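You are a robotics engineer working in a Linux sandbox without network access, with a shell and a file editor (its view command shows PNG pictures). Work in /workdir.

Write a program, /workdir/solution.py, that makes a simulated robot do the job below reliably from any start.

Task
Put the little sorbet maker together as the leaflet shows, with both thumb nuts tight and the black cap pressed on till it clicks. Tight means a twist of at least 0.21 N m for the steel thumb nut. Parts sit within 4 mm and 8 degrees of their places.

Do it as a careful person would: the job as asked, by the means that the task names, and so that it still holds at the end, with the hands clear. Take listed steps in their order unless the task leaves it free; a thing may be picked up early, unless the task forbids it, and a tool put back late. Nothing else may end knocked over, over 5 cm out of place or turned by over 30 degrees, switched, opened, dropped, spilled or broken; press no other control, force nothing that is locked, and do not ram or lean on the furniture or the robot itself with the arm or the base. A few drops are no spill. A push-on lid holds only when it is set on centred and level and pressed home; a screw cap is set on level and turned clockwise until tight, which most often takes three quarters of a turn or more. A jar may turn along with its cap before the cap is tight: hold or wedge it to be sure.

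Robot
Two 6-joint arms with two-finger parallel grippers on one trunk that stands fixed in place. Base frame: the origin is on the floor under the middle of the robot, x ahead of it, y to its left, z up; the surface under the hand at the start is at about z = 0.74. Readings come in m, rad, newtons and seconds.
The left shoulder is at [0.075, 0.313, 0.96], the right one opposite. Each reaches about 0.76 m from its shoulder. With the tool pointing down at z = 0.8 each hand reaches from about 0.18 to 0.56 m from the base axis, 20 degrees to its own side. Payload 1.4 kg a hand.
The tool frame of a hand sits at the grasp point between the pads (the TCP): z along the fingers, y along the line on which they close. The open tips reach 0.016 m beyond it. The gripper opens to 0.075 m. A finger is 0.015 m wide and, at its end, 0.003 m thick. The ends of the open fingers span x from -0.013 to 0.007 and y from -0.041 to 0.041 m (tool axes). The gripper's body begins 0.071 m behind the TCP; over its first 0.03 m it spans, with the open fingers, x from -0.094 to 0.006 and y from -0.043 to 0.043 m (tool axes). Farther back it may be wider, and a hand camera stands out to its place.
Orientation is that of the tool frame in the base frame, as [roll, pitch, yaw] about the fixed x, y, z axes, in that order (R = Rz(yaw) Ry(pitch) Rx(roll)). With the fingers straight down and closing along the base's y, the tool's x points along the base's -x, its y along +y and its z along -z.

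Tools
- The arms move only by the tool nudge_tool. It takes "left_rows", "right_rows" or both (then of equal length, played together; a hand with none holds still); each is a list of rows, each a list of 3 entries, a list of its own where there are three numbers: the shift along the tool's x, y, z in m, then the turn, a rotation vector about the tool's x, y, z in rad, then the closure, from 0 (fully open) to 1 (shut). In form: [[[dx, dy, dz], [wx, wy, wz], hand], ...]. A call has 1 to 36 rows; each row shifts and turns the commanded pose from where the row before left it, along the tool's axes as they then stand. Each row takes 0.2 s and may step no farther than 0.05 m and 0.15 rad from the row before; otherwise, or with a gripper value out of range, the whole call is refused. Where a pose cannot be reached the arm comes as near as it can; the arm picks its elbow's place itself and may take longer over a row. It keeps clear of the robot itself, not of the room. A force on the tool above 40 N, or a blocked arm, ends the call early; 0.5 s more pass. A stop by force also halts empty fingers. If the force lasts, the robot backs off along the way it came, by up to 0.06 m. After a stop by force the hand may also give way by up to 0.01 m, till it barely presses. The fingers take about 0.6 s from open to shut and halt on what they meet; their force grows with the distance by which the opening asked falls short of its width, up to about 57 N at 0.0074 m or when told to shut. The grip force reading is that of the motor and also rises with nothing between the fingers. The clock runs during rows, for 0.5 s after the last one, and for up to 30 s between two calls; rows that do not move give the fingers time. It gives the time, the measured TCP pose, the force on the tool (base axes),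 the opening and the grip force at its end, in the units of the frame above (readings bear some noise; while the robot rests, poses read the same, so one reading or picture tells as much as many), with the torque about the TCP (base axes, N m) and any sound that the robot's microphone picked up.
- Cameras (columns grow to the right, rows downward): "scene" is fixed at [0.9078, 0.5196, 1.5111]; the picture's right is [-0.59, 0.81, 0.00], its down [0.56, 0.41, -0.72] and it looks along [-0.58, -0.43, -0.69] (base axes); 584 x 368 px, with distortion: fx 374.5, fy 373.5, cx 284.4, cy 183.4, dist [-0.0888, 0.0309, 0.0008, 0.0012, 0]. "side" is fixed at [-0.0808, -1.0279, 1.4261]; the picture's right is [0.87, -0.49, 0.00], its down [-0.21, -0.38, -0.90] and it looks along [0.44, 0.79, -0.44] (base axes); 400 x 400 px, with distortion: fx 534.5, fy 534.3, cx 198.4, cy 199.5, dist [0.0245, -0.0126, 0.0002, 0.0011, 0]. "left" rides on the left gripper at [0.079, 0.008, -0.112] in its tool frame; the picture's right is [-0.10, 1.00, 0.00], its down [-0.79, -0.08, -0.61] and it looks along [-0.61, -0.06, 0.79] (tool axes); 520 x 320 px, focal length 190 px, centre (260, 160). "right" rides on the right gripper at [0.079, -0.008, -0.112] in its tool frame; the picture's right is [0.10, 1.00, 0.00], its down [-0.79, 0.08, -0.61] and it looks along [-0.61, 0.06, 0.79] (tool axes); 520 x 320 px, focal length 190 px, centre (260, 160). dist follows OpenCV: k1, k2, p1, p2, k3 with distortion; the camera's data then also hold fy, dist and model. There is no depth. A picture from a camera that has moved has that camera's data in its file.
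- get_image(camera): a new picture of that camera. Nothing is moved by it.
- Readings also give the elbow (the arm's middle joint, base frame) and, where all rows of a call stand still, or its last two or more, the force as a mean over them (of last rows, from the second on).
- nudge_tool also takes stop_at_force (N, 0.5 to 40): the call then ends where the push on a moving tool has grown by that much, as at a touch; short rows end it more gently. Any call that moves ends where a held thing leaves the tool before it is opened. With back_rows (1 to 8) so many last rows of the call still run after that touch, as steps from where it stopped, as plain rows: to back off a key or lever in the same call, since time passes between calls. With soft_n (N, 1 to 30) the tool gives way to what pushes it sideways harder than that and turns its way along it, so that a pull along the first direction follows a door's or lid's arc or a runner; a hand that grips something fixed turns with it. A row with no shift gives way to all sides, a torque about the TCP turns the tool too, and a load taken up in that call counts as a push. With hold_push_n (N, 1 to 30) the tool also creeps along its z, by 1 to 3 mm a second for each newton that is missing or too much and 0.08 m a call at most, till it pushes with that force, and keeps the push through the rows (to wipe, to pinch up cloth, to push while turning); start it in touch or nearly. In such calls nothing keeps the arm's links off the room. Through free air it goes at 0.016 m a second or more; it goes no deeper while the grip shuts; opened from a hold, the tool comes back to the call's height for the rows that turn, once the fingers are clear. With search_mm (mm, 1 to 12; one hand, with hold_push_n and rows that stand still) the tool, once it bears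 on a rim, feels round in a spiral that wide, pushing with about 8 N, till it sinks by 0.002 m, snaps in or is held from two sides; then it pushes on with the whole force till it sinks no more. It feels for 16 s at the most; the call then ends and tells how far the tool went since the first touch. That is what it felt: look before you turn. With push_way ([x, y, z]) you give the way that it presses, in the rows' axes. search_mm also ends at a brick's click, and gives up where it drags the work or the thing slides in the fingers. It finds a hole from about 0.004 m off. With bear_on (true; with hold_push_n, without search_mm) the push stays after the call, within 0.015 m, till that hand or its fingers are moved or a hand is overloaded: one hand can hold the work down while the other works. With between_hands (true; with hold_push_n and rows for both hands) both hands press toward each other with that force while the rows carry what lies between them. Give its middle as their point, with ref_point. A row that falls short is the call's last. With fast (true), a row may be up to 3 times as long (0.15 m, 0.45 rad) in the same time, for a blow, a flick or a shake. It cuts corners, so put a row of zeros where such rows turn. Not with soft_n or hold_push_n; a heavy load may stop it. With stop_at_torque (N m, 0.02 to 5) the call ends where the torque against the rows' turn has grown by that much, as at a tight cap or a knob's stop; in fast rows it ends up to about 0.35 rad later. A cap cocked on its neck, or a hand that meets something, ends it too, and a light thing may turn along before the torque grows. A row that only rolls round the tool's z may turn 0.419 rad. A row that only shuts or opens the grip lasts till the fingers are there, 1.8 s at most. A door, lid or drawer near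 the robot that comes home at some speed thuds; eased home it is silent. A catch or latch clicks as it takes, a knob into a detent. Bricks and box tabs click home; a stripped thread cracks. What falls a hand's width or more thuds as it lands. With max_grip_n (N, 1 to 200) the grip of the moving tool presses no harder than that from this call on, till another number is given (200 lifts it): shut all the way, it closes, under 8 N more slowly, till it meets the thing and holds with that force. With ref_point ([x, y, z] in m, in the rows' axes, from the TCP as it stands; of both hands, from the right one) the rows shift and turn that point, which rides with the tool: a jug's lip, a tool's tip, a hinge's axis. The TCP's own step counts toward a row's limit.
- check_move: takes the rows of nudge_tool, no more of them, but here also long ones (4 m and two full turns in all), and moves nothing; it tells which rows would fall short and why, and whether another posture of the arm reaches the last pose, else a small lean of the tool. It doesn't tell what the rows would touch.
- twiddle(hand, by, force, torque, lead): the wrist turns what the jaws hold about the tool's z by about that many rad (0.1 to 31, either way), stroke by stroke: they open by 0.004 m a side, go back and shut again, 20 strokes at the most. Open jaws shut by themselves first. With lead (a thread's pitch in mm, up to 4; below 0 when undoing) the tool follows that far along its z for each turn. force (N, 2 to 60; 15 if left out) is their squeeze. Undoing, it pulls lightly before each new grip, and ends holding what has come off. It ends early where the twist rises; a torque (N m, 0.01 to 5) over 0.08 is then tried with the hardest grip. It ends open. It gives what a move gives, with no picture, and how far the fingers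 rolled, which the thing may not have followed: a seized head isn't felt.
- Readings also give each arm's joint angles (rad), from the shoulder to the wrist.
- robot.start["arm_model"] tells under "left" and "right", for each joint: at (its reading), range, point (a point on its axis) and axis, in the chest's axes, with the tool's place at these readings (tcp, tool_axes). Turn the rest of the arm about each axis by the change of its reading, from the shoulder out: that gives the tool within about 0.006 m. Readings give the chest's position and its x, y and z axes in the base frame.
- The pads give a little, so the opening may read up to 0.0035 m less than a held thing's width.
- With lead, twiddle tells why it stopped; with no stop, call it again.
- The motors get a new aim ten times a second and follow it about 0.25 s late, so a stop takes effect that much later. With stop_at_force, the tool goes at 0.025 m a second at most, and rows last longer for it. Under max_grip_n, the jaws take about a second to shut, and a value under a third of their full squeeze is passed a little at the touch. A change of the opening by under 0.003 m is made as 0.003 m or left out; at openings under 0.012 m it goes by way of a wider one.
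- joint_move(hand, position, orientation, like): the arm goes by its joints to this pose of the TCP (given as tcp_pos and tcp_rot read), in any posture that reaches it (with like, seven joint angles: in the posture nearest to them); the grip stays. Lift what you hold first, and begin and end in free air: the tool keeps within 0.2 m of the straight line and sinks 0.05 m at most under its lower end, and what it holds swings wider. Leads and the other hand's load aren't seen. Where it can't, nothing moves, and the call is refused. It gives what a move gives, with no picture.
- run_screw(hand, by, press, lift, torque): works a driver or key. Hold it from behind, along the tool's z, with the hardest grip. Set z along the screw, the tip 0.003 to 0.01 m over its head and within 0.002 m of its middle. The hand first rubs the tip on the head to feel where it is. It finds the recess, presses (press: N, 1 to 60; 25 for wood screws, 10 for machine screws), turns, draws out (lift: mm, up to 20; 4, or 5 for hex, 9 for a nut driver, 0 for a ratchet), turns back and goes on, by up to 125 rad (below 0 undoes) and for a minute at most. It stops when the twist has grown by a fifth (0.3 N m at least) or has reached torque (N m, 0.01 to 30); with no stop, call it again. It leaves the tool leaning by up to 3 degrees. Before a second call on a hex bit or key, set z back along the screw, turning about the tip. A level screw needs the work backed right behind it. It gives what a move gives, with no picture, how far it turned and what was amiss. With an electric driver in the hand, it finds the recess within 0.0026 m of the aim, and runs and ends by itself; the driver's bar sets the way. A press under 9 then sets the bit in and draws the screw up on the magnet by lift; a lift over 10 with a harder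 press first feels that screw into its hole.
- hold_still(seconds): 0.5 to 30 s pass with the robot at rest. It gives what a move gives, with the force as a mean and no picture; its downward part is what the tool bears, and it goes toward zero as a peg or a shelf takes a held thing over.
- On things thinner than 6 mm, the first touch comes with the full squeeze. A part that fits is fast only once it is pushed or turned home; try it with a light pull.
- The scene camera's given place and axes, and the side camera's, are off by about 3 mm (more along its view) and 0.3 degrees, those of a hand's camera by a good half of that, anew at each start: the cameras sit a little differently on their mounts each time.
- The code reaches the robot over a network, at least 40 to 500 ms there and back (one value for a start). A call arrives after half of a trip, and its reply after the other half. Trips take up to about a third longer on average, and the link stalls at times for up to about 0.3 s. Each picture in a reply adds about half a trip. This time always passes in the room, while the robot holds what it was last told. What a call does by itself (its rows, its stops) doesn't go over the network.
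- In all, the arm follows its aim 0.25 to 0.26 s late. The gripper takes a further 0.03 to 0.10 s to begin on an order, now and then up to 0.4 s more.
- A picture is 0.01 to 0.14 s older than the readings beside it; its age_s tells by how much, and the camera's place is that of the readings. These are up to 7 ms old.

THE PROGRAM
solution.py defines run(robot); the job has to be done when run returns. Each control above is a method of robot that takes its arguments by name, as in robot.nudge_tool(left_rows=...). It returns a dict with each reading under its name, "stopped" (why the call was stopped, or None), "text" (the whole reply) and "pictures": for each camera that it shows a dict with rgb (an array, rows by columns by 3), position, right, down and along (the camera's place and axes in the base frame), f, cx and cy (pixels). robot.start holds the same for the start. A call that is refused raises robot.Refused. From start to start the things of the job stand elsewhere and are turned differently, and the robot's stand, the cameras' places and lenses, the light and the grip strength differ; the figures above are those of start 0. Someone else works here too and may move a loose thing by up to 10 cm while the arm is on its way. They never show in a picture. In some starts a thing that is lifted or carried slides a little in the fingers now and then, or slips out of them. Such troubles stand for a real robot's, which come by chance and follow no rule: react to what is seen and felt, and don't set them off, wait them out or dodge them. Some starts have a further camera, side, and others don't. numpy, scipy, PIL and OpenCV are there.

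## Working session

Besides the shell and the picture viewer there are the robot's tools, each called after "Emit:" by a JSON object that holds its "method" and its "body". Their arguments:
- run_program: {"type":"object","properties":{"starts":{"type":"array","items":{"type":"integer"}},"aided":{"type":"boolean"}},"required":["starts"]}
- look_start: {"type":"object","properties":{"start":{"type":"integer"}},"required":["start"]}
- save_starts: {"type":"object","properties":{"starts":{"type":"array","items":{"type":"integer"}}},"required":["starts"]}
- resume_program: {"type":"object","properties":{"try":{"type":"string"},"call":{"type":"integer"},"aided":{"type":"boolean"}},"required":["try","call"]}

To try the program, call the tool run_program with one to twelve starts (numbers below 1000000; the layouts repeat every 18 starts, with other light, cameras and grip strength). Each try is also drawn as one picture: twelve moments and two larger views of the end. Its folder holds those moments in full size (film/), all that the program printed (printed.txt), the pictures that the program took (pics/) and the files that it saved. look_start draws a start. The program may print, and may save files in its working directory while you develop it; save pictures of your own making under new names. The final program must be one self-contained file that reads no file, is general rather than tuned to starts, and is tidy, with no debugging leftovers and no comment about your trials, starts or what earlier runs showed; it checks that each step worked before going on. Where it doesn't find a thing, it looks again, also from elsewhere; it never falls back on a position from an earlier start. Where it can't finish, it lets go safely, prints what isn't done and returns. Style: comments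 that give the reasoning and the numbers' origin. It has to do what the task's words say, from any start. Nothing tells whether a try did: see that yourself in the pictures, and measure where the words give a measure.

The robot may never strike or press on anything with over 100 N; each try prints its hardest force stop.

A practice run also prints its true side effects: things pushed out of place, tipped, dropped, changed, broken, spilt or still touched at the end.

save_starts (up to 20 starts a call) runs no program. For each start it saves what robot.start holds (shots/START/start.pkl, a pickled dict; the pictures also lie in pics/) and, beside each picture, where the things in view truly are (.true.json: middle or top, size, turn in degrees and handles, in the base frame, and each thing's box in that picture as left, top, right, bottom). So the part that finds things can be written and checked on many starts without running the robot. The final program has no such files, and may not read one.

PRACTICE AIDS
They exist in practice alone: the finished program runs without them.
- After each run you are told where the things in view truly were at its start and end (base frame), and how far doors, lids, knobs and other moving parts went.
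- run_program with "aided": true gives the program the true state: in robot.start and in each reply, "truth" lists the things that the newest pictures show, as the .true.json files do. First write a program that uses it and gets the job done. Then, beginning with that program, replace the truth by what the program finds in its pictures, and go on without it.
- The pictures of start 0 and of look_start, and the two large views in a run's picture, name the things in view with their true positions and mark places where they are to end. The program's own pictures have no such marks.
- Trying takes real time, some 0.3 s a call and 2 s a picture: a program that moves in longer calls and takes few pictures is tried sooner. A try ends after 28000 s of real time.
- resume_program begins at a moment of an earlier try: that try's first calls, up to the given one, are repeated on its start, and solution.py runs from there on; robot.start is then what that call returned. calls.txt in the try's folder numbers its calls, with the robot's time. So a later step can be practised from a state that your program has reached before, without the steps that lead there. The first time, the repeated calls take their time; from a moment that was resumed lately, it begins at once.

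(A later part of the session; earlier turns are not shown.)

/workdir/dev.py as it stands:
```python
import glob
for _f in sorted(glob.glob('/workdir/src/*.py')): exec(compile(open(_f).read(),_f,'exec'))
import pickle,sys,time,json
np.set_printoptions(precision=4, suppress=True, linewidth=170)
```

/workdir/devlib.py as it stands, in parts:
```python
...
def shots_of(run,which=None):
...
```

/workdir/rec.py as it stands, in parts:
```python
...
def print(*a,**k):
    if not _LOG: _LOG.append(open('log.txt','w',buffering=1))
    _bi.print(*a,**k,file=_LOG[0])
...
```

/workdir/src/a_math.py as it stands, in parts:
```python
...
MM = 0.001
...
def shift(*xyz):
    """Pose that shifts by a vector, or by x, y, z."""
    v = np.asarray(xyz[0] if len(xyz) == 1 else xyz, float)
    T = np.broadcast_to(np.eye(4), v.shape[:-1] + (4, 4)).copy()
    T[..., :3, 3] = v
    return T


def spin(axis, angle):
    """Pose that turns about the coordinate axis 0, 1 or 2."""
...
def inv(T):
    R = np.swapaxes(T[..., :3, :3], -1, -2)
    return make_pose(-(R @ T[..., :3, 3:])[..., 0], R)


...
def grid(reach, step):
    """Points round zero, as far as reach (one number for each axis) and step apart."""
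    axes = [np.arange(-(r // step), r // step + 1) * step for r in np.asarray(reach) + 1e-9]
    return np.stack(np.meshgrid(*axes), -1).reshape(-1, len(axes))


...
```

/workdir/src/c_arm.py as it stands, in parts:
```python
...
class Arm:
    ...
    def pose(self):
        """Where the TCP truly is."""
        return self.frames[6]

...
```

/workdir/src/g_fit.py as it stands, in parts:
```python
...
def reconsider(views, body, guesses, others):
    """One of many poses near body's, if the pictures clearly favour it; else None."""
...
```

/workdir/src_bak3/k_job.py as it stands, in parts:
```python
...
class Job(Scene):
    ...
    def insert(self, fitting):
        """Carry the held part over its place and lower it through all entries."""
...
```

```bash
cd /workdir; for f in runs/02[2-4]_start*/log.txt; do echo -n "${f:5:11} "; awk '/touch/{t=$0; sub(/.*touch/,"",t); printf "touch%s ", substr(t,1,28)} /snap/{s=1} /  press /{last=$2; f=$0; sub(/.*\] \[/,"",f); if(s){printf " CLICK at %s F[%s", last, f; s=0}} /Trouble.*(cap|blocked)/{printf " FAIL(%s) ", last}' $f; echo; done; W=200 ./L 024_start81 "checkpoint 6crank" 100 | tail -22
```

```text
022_start37 touch [-0.1, 1.0, 0.2] 0.37625931  CLICK at 20 F[-3.7, -2.2, 17.3]
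022_start41  FAIL() touch [0.5, 0.4, -0.5] 0.32537511  CLICK at 20 F[0.2, 1.2, 20.2]
022_start42 touch [1.2, -0.5, -0.1] 0.3044501  CLICK at 28 F[-4.8, -3.2, 22.9]
022_start43 
022_start45 
022_start46 touch [0.8, -0.4, 0.5] 0.26997704  CLICK at 24 F[-0.7, -0.5, 20.6]
022_start48  FAIL() touch [1.6, -0.1, -0.2] 0.4078366  CLICK at 20 F[-4.0, 2.6, 17.2]
022_start50 touch [1.2, -0.1, 0.0] 0.32457542  CLICK at 32 F[-2.4, 2.5, 25.9]
023_start54 
023_start56 touch [-0.3, -0.3, 0.2] 0.3729336  CLICK at 24 F[-4.3, 2.2, 20.4]
023_start57 touch [0.4, 1.2, -1.0] 0.30264684  CLICK at 24 F[-1.6, -1.3, 21.6]
023_start58 touch [1.4, -0.1, 0.7] 0.30952519  CLICK at 24 F[-0.5, 0.4, 22.6]
023_start62 touch [-0.0, -1.2, -0.0] 0.286591  CLICK at 24 F[-0.2, 0.3, 23.3]
023_start65 touch [-0.4, -0.7, 0.6] 0.3357526  CLICK at 20 F[-7.6, 6.1, 12.7]
023_start67 
023_start69 
024_start72 touch [-0.5, 0.2, 0.2] 0.32134846  CLICK at 16 F[-3.3, -3.2, 12.6]
024_start79 touch [0.3, -0.4, 0.3] 0.29958359  CLICK at 20 F[-4.8, 2.6, 14.6]
024_start81 touch [0.2, 1.2, 0.3] 0.267459213  CLICK at 32 F[0.1, -0.2, 28.1]
024_start85 touch [1.4, 2.1, 1.0] 0.529393868  FAIL(32) touch [1.5, 0.2, -0.1] 0.52890142  CLICK at 20 F[-9.7, -6.5, 15.1]
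024_start87 touch [1.0, -0.2, 0.4] 0.40952632  CLICK at 32 F[-3.9, 2.9, 27.9]
024_start88 touch [-0.5, 1.0, 0.5] 0.28757959  CLICK at 20 F[0.6, 0.8, 19.0]
024_start89 touch [0.3, -0.7, 0.5] 0.38301482  CLICK at 20 F[-8.2, 5.4, 13.9]
  sink crank 30.0 -8.5
  seat [2.8 -2.2 0.3 -6.5 -5.7 -6.3] [3.2 -2.4 4.6]
  tug [3.8 -0.7] 0.4
  seat [2.9 -1.8 0 -6.8 -6.6 -4.9] [0.3 0.1 1.2]
  adopt? [-2.8 0 -0.1 8 1 -14]
cap right 0.4 width 0.0 pitch 8 False sweep 0 t 1319.8
   arrive [-1.2 0.6 -1.4 -2.9 -0.9 -0.2] [4.3 -1.4 7.6 -4.8 -3.2 4] [0.4 0.5 -2.6 0.9 0 -0.4]
  at pick [1.7 -0.3 1.2] [-0.1 0.6 2.8 1.4 -5.4 5.3]
  touch [0.2 1.2 0.3] 0.2674592131759616 [ 0.  0. -1.]
  press 4 [-0.7 0.8 -0.6 2.8 0.5 4.3] [1.7 2.2 5.9]
  press 8 [-0.7 1.2 -1.1 3.3 1.3 3.4] [-0.8 -1.2 5]
  press 12 [-0.7 1.8 -1.8 5.5 4.5 3] [-2.7 -1.7 8.5]
  press 16 [-1.1 2.1 -2.4 7.7 4.2 5.2] [-0.9 0.8 14.4]
  press 20 [-1 2.8 -3.1 3.8 9.2 5.4] [-2 -1.1 16.5]
  press 24 [-0.8 3.1 -3.8 4.9 10.9 5.7] [-1.4 -1.6 19.4]
  press 28 [-1.1 3 -6.1 4.9 10.8 5.7] [-0.7 1.2 24.4]
   >> 1362.1 None ['heard: snap'] ['heard']
  press 32 [-2.3 2.6 -8.2 -3.9 19.2 6.8] [0.1 -0.2 28.1]
Trouble: the crank is not where it was t 1371.8
  crank off -0.1
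== checkpoint 7cap call 489 t 1384.5 real 3052
== end t 1392.3 calls 493 real 3061 cpu 134 rss 388
```

```bash
cd /workdir; grep -B8 -A6 "Trouble" runs/024_start81/log.txt | cut -c1-170; echo ------; awk '/checkpoint 2lid/{p=1} /checkpoint 3bridge/{p=0} p' runs/024_start87/log.txt | grep -v measured | cut -c1-170 | head -60; head -30 runs/024_start87/log.txt | cut -c1-150
```

```text
  measured can [0.3, 0.2, -0.0, -0.8, 0.3, -0.5] 0.79 355 [-0.3, -1.2, 15.0, 0.6, -0.1, -1844.5] 
[19]  adopt? [0.1, -3.8, 0.0, -4.5, -1.1, 6.0]
== checkpoint 1dasher call 109 t 276.6 real 643
lid right 0.9 width 28.0 pitch 0 0 sweep 0 t 276.6
  sighted lid [-0.7, 0.1, 0.5, -0.0, -0.1, 0.0] 0.84 114
[20]  sighted pail [-0.5, -0.5, -0.2, -3.6, 5.1, 6.2] 0.7 661
[21]      T 116 lid [0.274, -0.265, 0.753] -98.0 0 [0.74, 0.767]
  sighted lid [-10.5, 10.9, 0.1, -0.0, 0.0, -0.0] 0.12 195
[22]Trouble: the lid is not where it was t 295.2
  locate lid 0.02 [-33.9, -43.1, -1.1, 0.0, -1.9, -0.1] 0 0.812207806738227
[23]lid right 0.9 width 28.0 pitch 0 0 sweep 0 t 345.2
  sighted lid [-0.1, -0.1, 0.6, 0.1, -0.3, -0.0] 0.84 113
[24]  sighted pail [-0.5, -0.3, 0.0, -3.7, 3.6, -0.2] 0.69 458
[25]  sighted lid [0.4, 0.2, 0.8, 0.9, -1.9, -0.0] 0.83 184
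[26]  sighted lid [-0.1, -0.0, 0.2, 0.8, -1.8, -0.0] 0.85 298
--
  press 28 [-1.1, 3.0, -6.1, 4.9, 10.8, 5.7] [-0.7, 1.2, 24.4]
   >> 1362.1 None ['heard: snap'] ['heard']
  press 32 [-2.3, 2.6, -8.2, -3.9, 19.2, 6.8] [0.1, -0.2, 28.1]
      T 484 dasher [0.323, -0.036, 0.856] -20.0 0 [0.758, 0.954]
      T 484 crank [0.312, -0.068, 0.954] -110.0 4 [0.918, 0.991]
      T 484 cap [0.323, -0.036, 0.953] -82.0 0 [0.942, 0.963]
  sighted pail [-0.9, -0.9, 0.7, 1.4, 5.5, 10.2] 0.64 320
[97]  sighted crank [0.4, 0.6, 0.2, 29.5, 26.5, -30.5] 0.4 216
[98]Trouble: the crank is not where it was t 1371.8
  sighted pail [0.4, 0.0, -0.2, -0.3, 0.1, -13.8] 0.77 141
[99]  sighted crank [0.1, 1.5, 0.9, 49.4, -4.4, 27.8] 0.53 264
[100]  crank off -0.1
== checkpoint 7cap call 489 t 1384.5 real 3052
== end t 1392.3 calls 493 real 3061 cpu 134 rss 388
------
== checkpoint 2lid call 242 t 814.6 real 1615
bridge left 11.2 width 30.0 pitch 40 36 sweep 0 t 814.6
  sighted bridge [0.6, -0.3, -0.3, 0.4, -54.9, 1.7] 0.74 141
[37]  sighted pail [0.4, -0.7, 0.4, 1.9, 1.3, -0.7] 0.69 351
[38]      T 251 bridge [0.503, 0.268, 0.754] -82.0 0 [0.748, 0.76]
  sighted bridge [7.7, 10.1, -0.0, 0.5, -14.3, -12.9] 0.12 161
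[39]Trouble: the bridge is not where it was t 844.3
  locate bridge 0.02 [-58.9, -5.0, -7.0, 70.8, 53.6, -6.5] 1 0.8281826272388109
[40]bridge left 11.5 width 30.0 pitch 36 36 sweep 0 t 876.9
  sighted bridge [0.0, 0.1, -0.5, -0.0, -0.2, 2.4] 0.77 141
[41]  sighted pail [-0.2, 0.9, 0.6, 2.4, 0.3, 7.3] 0.72 278
[42]  sighted bridge [0.5, -1.0, -0.5, -0.2, 0.1, -1.8] 0.87 172
[43]  sighted bridge [-0.0, 0.0, -0.3, -0.8, -0.2, 0.1] 0.83 313
[44]   arrive [-0.7, -1.1, -0.2, 0.1, -2.9, -0.9] [-1.9, -4.1, 9.5, -8.8, -0.8, -1.1] [-0.8, 1.9, -1.6, 0.8, -0.2, -0.7]
  at pick [2.9, 1.8, 0.8] [1.9, 0.7, 1.1, -1.1, 2.1, 3.4]
  closed [-0.2, 1.6, 1.4, 7.2, 0.6, 6.5] 0.0299 51.2
  lifted [-0.3, -0.8, -2.9, -4.0, 10.4, -1.6] 0.0299 [1.9, 0.0, -7.4]
  set down [405.2, -160.0, 740.0] -165 0
      T 279 bridge [0.396, -0.162, 0.746] 15.0 0 [0.74, 0.752]
  sighted bridge [0.7, -1.4, -0.4, -0.0, -0.6, 3.5] 0.83 170
[45]bridge right 5.7 width 30.0 pitch 36 36 sweep 0 t 929.0
  sighted bridge [0.1, 0.1, -0.1, 0.1, 0.0, -3.6] 0.78 113
[46]  sighted pail [-1.2, -1.3, 0.2, -0.9, 1.8, -2.4] 0.77 336
[47]  sighted bridge [2.3, 0.5, -0.5, 0.2, -1.5, 1.0] 0.82 120
[48]  sighted bridge [-0.0, 0.0, -0.2, 0.3, -1.3, -0.2] 0.81 233
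[49]   arrive [-1.9, -0.1, -1.5, -1.9, 6.0, 1.9] [1.3, 2.2, 2.3, 1.8, 0.9, -0.1] [0.2, 2.1, 0.1, 1.8, 2.0, 1.4]
  at pick [3.4, 0.6, 0.7] [0.1, 1.2, -1.6, 0.2, 8.6, -0.3]
  closed [0.3, -1.4, -1.7, 2.6, -10.2, -3.3] 0.0298 51.8
  lifted [0.2, 1.7, -2.2, 2.8, 3.5, -0.8] 0.0298 [-0.3, 0.1, -7.6]
      T 294 bridge [0.373, -0.052, 0.981] 78.0 0 [0.975, 0.987]
  sighted pail [0.9, 0.3, 0.1, -2.7, 2.9, 0.2] 0.67 405
[50]  observer options 60 [-0.17  0.63 -0.74  1.12 -0.49  0.79] [20.3, 270.2, 142.6] 1.0
      T 298 bridge [0.477, 0.012, 0.984] 78.0 0 [0.977, 0.99]
  sighted pail [0.5, 0.1, -0.6, -0.1, 0.3, -0.0] 0.81 131
[51]  reconsider [0.0, -0.5, 0.6, 2.3, -8.5, -0.5] 0.77 [-0.2, -1.2, 0.8, 4.1, -6.7, -0.5] 0.79 222
[52]   arrive [0.0, 0.8, -0.3, -0.2, 4.2, -2.6] [1.0, 6.5, -10.7, 5.9, 0.3, 4.5] [-0.3, 1.9, 0.2, 1.5, 1.5, 0.9]
  sink dasher 196.0 -8.8
  sink dasher 185.0 -9.4
   arrive [0.3, 0.7, -2.4, -0.3, 4.3, 1.4] [0.2, 7.6, -4.3, 0.6, 2.3, -0.3] [-0.4, 1.2, 1.3, 0.9, 1.5, 0.5]
      T 304 dasher [0.479, 0.011, 0.856] -103.0 0 [0.758, 0.954]
      T 304 bridge [0.479, 0.012, 0.944] 78.0 1 [0.937, 0.951]
  sighted pail [-0.1, -0.3, 0.1, -0.6, -1.2, -0.1] 0.85 193
[53]  reconsider [-0.0, -0.3, -0.1, -2.8, -1.9, 0.4] 0.74 [-0.0, -0.3, -0.1, -2.8, -1.9, 0.4] 0.74 227
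[54]    trim [[0.5, 0.6], [0.8, 0.5]] [1.5, 1.8]
    trim [[0.2, -0.3], [0.0, -0.2]] [2.4, 2.6]
  dip pail 197.0 [[0.5, -0.7, -3.3], [0.4, -0.7, -1.9]] [-3.6, -1.4, -4.2]
  dip pail 197.0 [[0.1, -0.7, -8.6], [0.2, -0.7, -5.9]] [-3.3, -1.7, -3.5]
  sink dasher 165.0 -9.8
  seat [1.4, 1.6, -0.5, 5.4, -2.5, 4.0] [10.2, 3.7, 0.1]
      T 313 bridge [0.479, 0.012, 0.917] 78.0 0 [0.911, 0.923]
  sighted pail [0.2, -1.1, -0.8, -1.5, 1.0, 0.4] 0.86 208
[55]  reconsider [0.4, -0.2, -1.4, -0.4, -0.8, -1.2] 0.75 [0.4, -2.5, -0.3, -8.5, 7.7, -0.9] 0.8 266
[56]  adopt? [2.2, -1.0, -0.9, -6.5, -10.6, 2.9]
      T 6 pail [0.478, 0.012, 0.838] -102.0 0 [0.74, 0.937]
      T 6 can [0.579, -0.185, 0.807] -85.0 0 [0.74, 0.875]
      T 6 dasher [0.569, -0.322, 0.838] -31.0 0 [0.74, 0.936]
      T 6 lid [0.436, -0.215, 0.753] 25.0 0 [0.74, 0.767]
      T 6 bridge [0.561, 0.273, 0.762] -82.0 4 [0.748, 0.776]
      T 6 crank [0.385, 0.252, 0.769] -92.0 9 [0.73, 0.809]
      T 6 nut [0.384, 0.172, 0.749] 11.0 0 [0.74, 0.758]
      T 6 nut [0.627, -0.055, 0.749] 151.0 0 [0.74, 0.758]
      T 6 cap [0.434, 0.247, 0.75] -77.0 0 [0.74, 0.76]
bench [0.6252 0.2767 0.7402] 0 0 0.64
pail [0.4871 0.0116 0.7393] 78 0 0.72
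can [ 0.5879 -0.1856  0.74  ] -2 0 0.58
lid [ 0.4447 -0.2151  0.7404] 1 0 0.78
dasher [ 0.5772 -0.3223  0.74  ] 149 0 0.65
bridge [0.5709 0.2723 0.7555] 98 4 0.88
crank [0.3961 0.2889 0.7419] -92 9 0.7
cap [0.444  0.2471 0.7404] 0 0 0.85
nut [0.3932 0.1717 0.7402] 41 0 0.75
nut [0.3794 0.2536 0.7577] 74 62 0.46
  locate nut 0.02 [-45.1, -33.9, -10.0, -594.2, 1647.7, -2453.9] 59 0.5494810131512998
[0]  locate nut 0.02 [-149.3, -101.2, 3.4, -358.2, 473.6, 2036.6] 90 0.47094959093341443
[1]  locate nut 0.13 [-97.7, 197.8, -15.0, -596.8, -811.7, -1056.6] 10 0.40283286157549086
[2]  locate nut 0.2 [-181.2, -283.5, 3.0, -1487.5, 602.5, -122.8] 97 0.49986905755990546
[3]  locate nut 0.02 [-152.8, -314.5, -5.9, -1104.0, 975.6, -822.1] 88 0.38694068019345823
[4]  locate nut 1.0 [257.0, -307.8, -18.0, -809.5, -822.5, -1158.2] 3 0.6861766059328847
[5]== checkpoint survey call 152 t 615.5 real 1230
can right 0.4 width 2.0 pitch 30 30 sweep 0 t 615.5
  sighted can [-0.3, -0.9, -0.2, -0.1, 0.5, 0.1] 0.74 179
[6]  sighted pail [-0.3, -1.3, -0.1, -2.7, -0.8, 0.1] 0.77 178
[7]  sighted dasher [-2.1, 1.1, -0.1, -0.2, -0.2, -19.1] 0.65 21
```

```bash
cd /workdir; cat > tmp/u1.py <<'E'
import sys; sys.path.insert(0,'/workdir')
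from devlib import *
import dev
run,k=sys.argv[1],int(sys.argv[2])
views,bodies,others,cams=shots_of(run,[k])[k]
b=bodies[0]; tool=views[0].tool; print(b.pose[:3,3],b.score)
def wide(shape,reach):
    x, z, turn = grid([reach,reach, 0.12 * shape.size], MM).T
    return shift(np.c_[x, 0 * x, z]) @ spin(1, turn / shape.size)
p0=b.pose
for reach in (.008,.016):
  b.pose=p0
  for i in range(4):
    t=time.time(); p=reconsider(views,b,tool@wide(b.shape,reach)@inv(tool)@b.pose,bodies[1:]+others); print(reach,time.time()-t)
    if p is None: break
    b.pose=p; print(b.pose[:3,3])
E
python3 tmp/u1.py 024_start89 17; python3 tmp/u1.py 024_start89 19; python3 tmp/u1.py 023_start57 6; python3 tmp/u1.py 023_start62 7
```

```text
[0.448  0.0215 0.8992] 0.5683719417090178
  reconsider [-0.3, -0.4, -0.4, -3.7, 2.1, 1.2] 0.58 [0.3, 0.4, -10.6, 0.1, 2.8, 4.0] 0.73 626
0.008 0.4442403316497803
[0.4482 0.0219 0.8887]
  reconsider [-0.1, -0.1, -0.1, -1.3, 1.3, 0.8] 0.73 [-0.3, -0.2, -0.1, -2.6, 2.6, 0.3] 0.73 626
0.008 0.43018126487731934
  reconsider [-0.3, -0.4, -0.4, -3.7, 2.1, 1.2] 0.58 [0.3, 0.4, -10.6, 0.1, 2.8, 4.0] 0.73 626
0.016 0.7882039546966553
[0.4482 0.0219 0.8887]
  reconsider [-0.1, -0.1, -0.1, -1.3, 1.3, 0.8] 0.73 [-0.3, -0.2, -0.1, -2.6, 2.6, 0.3] 0.73 626
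0.016 0.8601078987121582
[0.4335 0.0085 0.9026] 0.5682747656562784
  reconsider [-0.2, 0.5, -0.4, -0.1, 6.7, 3.4] 0.6 [0.3, 1.4, -1.9, -5.7, 15.3, 4.3] 0.72 457
0.008 0.33760857582092285
[0.4338 0.0099 0.9006]
  reconsider [0.0, 0.2, 0.2, 2.5, -1.7, -0.0] 0.72 [0.0, 0.2, 0.2, 2.5, -1.7, -0.0] 0.72 457
0.008 0.3503444194793701
  reconsider [-0.2, 0.5, -0.4, -0.1, 6.7, 3.4] 0.6 [0.3, 1.4, -1.9, -5.7, 15.3, 4.3] 0.72 457
0.016 0.6664774417877197
[0.4338 0.0099 0.9006]
  reconsider [0.0, 0.2, 0.2, 2.5, -1.7, -0.0] 0.72 [0.0, 0.2, 0.2, 2.5, -1.7, -0.0] 0.72 457
0.016 0.7509286403656006
[ 0.4301 -0.0774  0.9047] 0.35276793339276086
  reconsider [-0.0, -1.1, 0.2, -7.7, -4.5, -0.3] 0.37 [-3.4, -6.3, 1.4, -34.6, 6.6, -0.5] 0.49 250
0.008 0.1843273639678955
[ 0.4267 -0.0837  0.9061]
  reconsider [0.2, -2.3, 0.5, -15.9, -12.6, -0.2] 0.69 [-0.1, -2.6, 0.6, -17.0, -12.6, 0.0] 0.74 243
0.008 0.15703964233398438
  reconsider [-0.0, -1.1, 0.2, -7.7, -4.5, -0.3] 0.37 [-3.4, -6.3, 1.4, -34.6, 6.6, -0.5] 0.49 250
0.016 0.37555551528930664
[ 0.4267 -0.0837  0.9061]
  reconsider [0.2, -2.3, 0.5, -15.9, -12.6, -0.2] 0.69 [-0.1, -2.6, 0.6, -17.0, -12.6, 0.0] 0.74 243
0.016 0.3407108783721924
[0.3582 0.0597 0.9038] 0.4595907591986267
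  reconsider [2.4, -0.1, -0.0, -9.0, -25.0, -0.1] 0.76 [2.1, 2.6, 0.2, 6.8, -20.5, -0.3] 0.65 269
0.008 0.22719979286193848
  reconsider [2.4, -0.1, -0.0, -9.0, -25.0, -0.1] 0.76 [2.1, 2.6, 0.2, 6.8, -20.5, -0.3] 0.65 269
0.016 0.5069782733917236
```

```bash
cd /workdir; cat tmp/q2.py tmp/q4.py; cat src/h_plan.py; cat sub.py
```

```text
import sys; sys.path.insert(0,'/workdir')
from mock import *
def prep(s,upto):
    J,R,out=make(s)
    for step in STEPS[:upto]:
        b=[b for b in J.things if b.shape is step.shape and b not in J.assembled]
        b=b[0] if len(b)==1 else min(b,key=lambda b:J.first_move(b,step,0).cost)
        b.pose=J.part(PAIL).pose@step.seats[0]; assert J.adopt(b,step)
    return J
def why(J,body,step):
    turns=symmetries(body.shape)
    for (slack,t),(k,(width,hands,costs)),arm in itertools.product(SLACKS,enumerate(holds(body.shape)),J.arms):
        room=J.full_room(arm,width+slack,[body])
        taking=(body.pose@turns@hands[:,None]).reshape(-1,4,4)
        ok=(taking[:,2,2]<-.1)&(np.abs(taking[:,2,1])<.6); q=arm.solve(taking); rk=ok&(joint_room(q)>.05)
        g=np.full(len(q),-1.); g[rk]=room.gap(q[rk]) if rk.any() else 0
        c=stance_cost(room,taking,[way_in(taking)*hover_height(body,taking)[:,None]]).reshape(len(hands),-1).min(1)
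        st=setting_costs(room,hands,J.part(PAIL).pose@step.seats,step.top-step.height).min(1)
        print('  slack',slack,'pinch',k,arm.side,'n',len(hands),'down',ok.sum(),'reach',rk.sum(),'best gap %.1f'%(g.max()*1e3),'take',np.isfinite(c).sum(),'set',np.isfinite(st).sum(),'both',np.isfinite(c+st).sum())
if __name__=='__main__':
  for s,k in [a.split(':') for a in sys.argv[1:]]:
    s,k=int(s),int(k); J=prep(s,k); step=STEPS[k]
    for b in J.things:
        if b.shape is step.shape and b not in J.assembled: print(s,b.shape.name,b.position,tilt(b.pose)/DEG,b.score,'pail',J.part(PAIL).position,heading(J.part(PAIL).pose)/DEG); why(J,b,step)
import sys; sys.path.insert(0,'/workdir'); sys.path.insert(0,'/workdir/tmp')
from q2 import *
def f(a):
    s,k=map(int,a.split(':')); J=prep(s,k); step=STEPS[k]; o=[]
    body=[b for b in J.things if b.shape is step.shape and b not in J.assembled][0]
    for _ in range(4):
        t=time.time()
        for leeway,detours in itertools.product((0,.003),range(3)):
            m=J.first_move(body,step,detours,leeway)
            if m.arm: break
        else: o.append('  none %.0fs'%(time.time()-t)); break
        o.append('  %s leeway %g detours %d cost %.1f width %.0f centre %s pitch %.0f/%.0f goal %s %.0f %.0f  %.0fs'%(m.arm.side,leeway,detours,m.cost,m.width*1e3,m.hand[:3,3].round(3),np.arccos(-(body.pose@m.hand)[2,2])/DEG,np.arccos(-(m.goal@m.hand)[2,2])/DEG,m.goal[:3,3].round(3),heading(m.goal)/DEG,tilt(m.goal)/DEG,time.time()-t))
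        if not detours: break
        body.pose=m.goal
    return a+'\n'+'\n'.join(o)
print('\n'.join(pmap(f,sys.argv[1:])))

# ----------------------------------------------------------------------------
# Keeping clear of things. The arm is a set of balls: rows of x, y, z, radius.
# ----------------------------------------------------------------------------
FAR = 0.04          # clearance beyond this is not told apart
# The trunk's beam, its mast and the two arms' feet, as check_move shows them, with 8 mm to spare.
TRUNK = Shape("trunk").slab((-300, 158), (-545, 545), (0, 860)).slab((-200, -10), (-85, 85), (0, 2000))
for _y in (-300, 300):
    TRUNK.slab((0, 116), (_y - 56, _y + 56), (800, 1008))
WRIST_MOTOR = np.outer([0.035, 0.064], EZ)     # the motor of the wrist's yaw stands out along its axis
OTHER_ARM_GAP = 0.04    # the robot stops an arm that comes this near the other


def hand_balls(opening):
    """The fingers as points, then the gripper's body, its motor and the camera on its rod (tool frame)."""
    balls = []
    for z in np.r_[16, 11, 6, 0, -7:-70:-10.3] * MM:
        x0, x1, thick = (np.interp(-z, -FINGER[:, 0], FINGER[:, k]) for k in (1, 2, 3))
        # Far from the tips an error in the hand's lean tells more, so they get some room.
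        balls += [[x, side * (opening / 2 + y), z, max(-0.06 * z, 0)] for side in (1, -1) for y in (0, thick)
                  for x in np.linspace(x0, x1, 2 + int((x1 - x0) / 0.016))]
    balls += [[x, y, -0.087, 0.023] for x in np.linspace(-0.078, -0.006, 4) for y in (-0.028, 0, 0.028)]
    balls += [[-0.044, 0, z, 0.038] for z in (-0.115, -0.14, -0.166)]
    balls += [[x, 0, -0.125, 0.014] for x in (0, 0.02, 0.04, 0.06)] + [[0.084, 0, -0.12, 0.026]]
    return np.array(balls)


def link_centres(frames, first, count):
    """Points along the link that starts at a joint."""
    share = np.linspace(0, 1, count)[:, None]
    return frames[..., first, None, :3, 3] * (1 - share) + frames[..., first + 1, None, :3, 3] * share


def arm_balls(frames, hand):
    """Centres and radii of the hand's balls and then of the wrist's, the forearm's and the upper arm's."""
    links = [apply(frames[..., 4, :, :], WRIST_MOTOR), link_centres(frames, 3, 3), link_centres(frames, 2, 8),
             link_centres(frames, 1, 8)]
    return np.concatenate([apply(frames[..., 6, :, :], hand[:, :3])] + links, -2), np.r_[hand[:, 3], [0.042] * 21]


def gap_to(bodies, centres, radii, table=True):
    """The least gap between balls (..., n, 3) and bodies or the table."""
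    gaps = np.minimum(centres[..., 2] - TABLE * table - radii, FAR)
    reach = np.broadcast_to(radii, gaps.shape)
    for body in bodies:
        back = inv(body.pose)
        own = (centres.reshape(-1, 3) @ back[:3, :3].T + back[:3, 3]).reshape(centres.shape)
        near = np.maximum(body.shape.low - own, own - body.shape.high).max(-1) < reach + FAR
        if near.any():
            gaps[near] = np.minimum(gaps[near], body.shape.distance(own[near]) - reach[near])
    return gaps.min(-1)


class Room:
    """The space that one arm has, among some bodies and the other arm in some postures."""

    def __init__(self, arm, bodies, opening, carried=None, other=None):
        self.arm, self.bodies = arm, bodies
        self.hand = hand_balls(opening)
        if carried is not None:
            self.hand = np.vstack([np.c_[carried, np.zeros(len(carried))], self.hand])
        self.other = other

    def gap(self, q):
        """Clearance (m) of each posture in q; below zero where it collides."""
        q = np.atleast_2d(q)
        if len(q) == 0:
            return np.zeros(0)
        centres, radii = arm_balls(self.arm.true_frames(q, 0.0), self.hand)
        gaps = gap_to(self.bodies, centres[:, :-8], (radii + 0.005 * (radii > 0.01))[:-8])
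        # The robot judges its own body by its readings.
        frames = joint_frames(self.arm.side, q)
        centres = arm_balls(frames, self.hand)[0]
        gaps = np.minimum(gaps, gap_to([Body(TRUNK, np.eye(4))], centres[:, :-8], radii[:-8]) + 0.008)
        # Only the hand's outlying parts can meet the own arm.
        tips = np.linalg.norm(self.hand[:, :3] - [-0.044, 0, -0.166], axis=1) > 0.11
        some = np.flatnonzero(tips)[::-3]
        own = norm(centres[:, some, None] - centres[:, None, -16:]) - radii[some, None] - radii[-16:]
        gaps = np.minimum(gaps, own.min((1, 2)))
        if self.other is not None:
            some = np.flatnonzero((radii > 0.01) | (np.arange(len(radii)) % 8 == 0))
            low, high = centres.min((0, 1)) - 0.15, centres.max((0, 1)) + 0.15
            for centre, radius in zip(*self.other):
                if np.all((centre > low) & (centre < high)):
                    apart = (norm(centres[:, some] - centre) - radii[some]).min(1) - radius
                    gaps = np.minimum(gaps, apart - OTHER_ARM_GAP + 0.005)
        return gaps

    def route(self, start, goal, rng, wanted=0.018):
        """Joint corners of a clear way, by two random trees grown toward each other."""
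        ends = np.array([start, goal])
        end_gaps = self.gap(ends)

        def clear(a, b):
            # Near a tight start or goal the way may be as tight as they are.
            path = np.linspace(a, b, 2 + int(np.abs(b - a).max() / 0.025))
            needed = (end_gaps - 0.002 + 0.03 * np.abs(path[:, None] - ends).max(2)).min(1)
            return np.all(self.gap(path) >= np.minimum(needed, wanted))

        if clear(start, goal):
            return [goal]
        trees = [[[start]], [[goal]]]   # each node is kept as the way that leads to it
        for attempt in range(1500):
            mine, theirs = trees[attempt % 2], trees[1 - attempt % 2]
            sample_q = np.clip(start + rng.random() * (goal - start) + rng.normal(0, 0.45, 6), Q_MIN + 0.1, Q_MAX - 0.1)
            way = min(mine, key=lambda w: norm(w[-1] - sample_q))
            q = way[-1] + (sample_q - way[-1]) * min(1, rng.uniform(0.15, 0.7) / norm(sample_q - way[-1]))
            if not clear(way[-1], q):
                continue
            mine.append(way + [q])
            rest = min(theirs, key=lambda w: norm(w[-1] - q))
            if clear(q, rest[-1]):
                corners = mine[-1] + rest[::-1] if attempt % 2 == 0 else rest + mine[-1][::-1]
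                short = [0]
                while short[-1] < len(corners) - 1:
                    short.append(next(k for k in range(len(corners) - 1, short[-1], -1)
                                      if k == short[-1] + 1 or clear(corners[short[-1]], corners[k])))
                return [corners[k] for k in short[1:]]
        raise Trouble("no clear way was found")
def sub(path,*pairs):
    s=open(path).read()
    for a,b in pairs:
        assert s.count(a)==1,(path,s.count(a),a); s=s.replace(a,b)
    open(path,'w').write(s)
def between(path,a,b,new):
    s=open(path).read(); assert s.count(a)==1,(path,s.count(a),a); i=s.index(a); j=s.index(b,i+1) if b else len(s)
    open(path,'w').write(s[:i]+new+s[j:])
```

```bash
cd /workdir; for f in runs/0{18,19,2?}_start*/log.txt; do awk -v f=${f:5:11} '/ (left|right) [0-9.]+ width/{part=$0; sub(/^\[[0-9]*\]/,"",part); part=substr(part,1,12); lifted=0} /lifted/{lifted=1} />>.*left the tool|emptied/{ if(!want){print f, part, "lifted="lifted, substr($0,index($0,">>"),40), ($0~/thud/?"THUD":""); want=1; split(part,a," "); nm=a[1]}} want && $0~("T [0-9]+ "nm){print "       ", substr($0,index($0,"T ")); want=0}' $f; done; ls runs | grep -c "0\(18\|19\|2.\)_"
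```

```text
018_start10  lifted=1 >> 1337.2 stopped in row 3 (right hand): 
        T 550 pail [0.407, -0.143, 0.838] -97.0 0 [0.74, 0.937]
019_start19  lifted=1 >> 356.7 stopped in row 5 (left hand): t 
        T 182 bridge [0.567, 0.274, 0.766] -86.0 0 [0.76, 0.772]
019_start19  lifted=1 >> 534.3 stopped in row 32 (right hand): THUD
        T 264 nut [0.434, -0.316, 0.752] 137.0 61 [0.731, 0.773]
019_start19  lifted=1 >> 986.0 stopped in row 23 (left hand):  THUD
019_start28  lifted=1 >> 788.5 stopped in row 36 (left hand):  
        T 330 nut [0.421, -0.043, 0.932] 129.0 0 [0.923, 0.941]
022_start37 nut left 6.0 lifted=0 >> 800.5 stopped in row 27 (left hand):  
        T 312 nut [0.385, -0.015, 0.932] -121.0 0 [0.923, 0.941]
022_start37 nut right 13 lifted=0 >> 1498.1 stopped in row 19 (right hand) 
        T 519 nut [0.385, -0.013, 0.932] -123.0 0 [0.923, 0.941]
022_start37 nut right 13 lifted=0 >> 1535.5 stopped in row 17 (right hand) 
        T 535 nut [0.386, -0.015, 0.932] -122.0 0 [0.923, 0.941]
022_start43 nut right 7. lifted=0 >> 2190.6 stopped in row 25 (right hand) 
        T 888 nut [0.462, 0.152, 0.932] 65.0 0 [0.923, 0.941]
022_start43 nut right 7. lifted=0 >> 2335.3 stopped in row 16 (right hand) 
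        T 938 nut [0.46, 0.151, 0.932] 67.0 0 [0.923, 0.941]
022_start45 nut left 1.6 lifted=1 >> 386.0 stopped in row 7 (left hand): t THUD
        T 200 nut [0.239, 0.359, 0.749] 56.0 180 [0.74, 0.758]
022_start48 nut right 13 lifted=0 >> 1319.1 stopped in row 11 (right hand) 
        T 483 nut [0.576, -0.002, 0.932] -120.0 0 [0.923, 0.941]
022_start50 nut right 7. lifted=0 >> 1449.8 stopped in row 24 (right hand) 
        T 490 nut [0.421, 0.114, 0.932] 149.0 0 [0.923, 0.941]
022_start50 nut right 7. lifted=0 >> 1480.7 stopped in row 24 (right hand) 
        T 503 nut [0.423, 0.113, 0.932] 149.0 0 [0.923, 0.941]
022_start50 nut right 7. lifted=0 >> 1513.6 stopped in row 29 (right hand) 
        T 516 nut [0.421, 0.112, 0.932] 149.0 0 [0.923, 0.941]
022_start50 nut right 7. lifted=0 >> 1548.0 stopped in row 32 (right hand) 
        T 529 nut [0.423, 0.112, 0.932] 148.0 0 [0.923, 0.941]
023_start65 bridge left  lifted=1 >> 378.9 stopped in row 5 (left hand): t 
        T 179 bridge [0.564, 0.272, 0.766] -94.0 0 [0.76, 0.772]
023_start69 lid right 1. lifted=0 >> 524.2 stopped in row 7 (right hand):  
        T 212 lid [0.416, -0.296, 0.753] 18.0 0 [0.74, 0.767]
39
```

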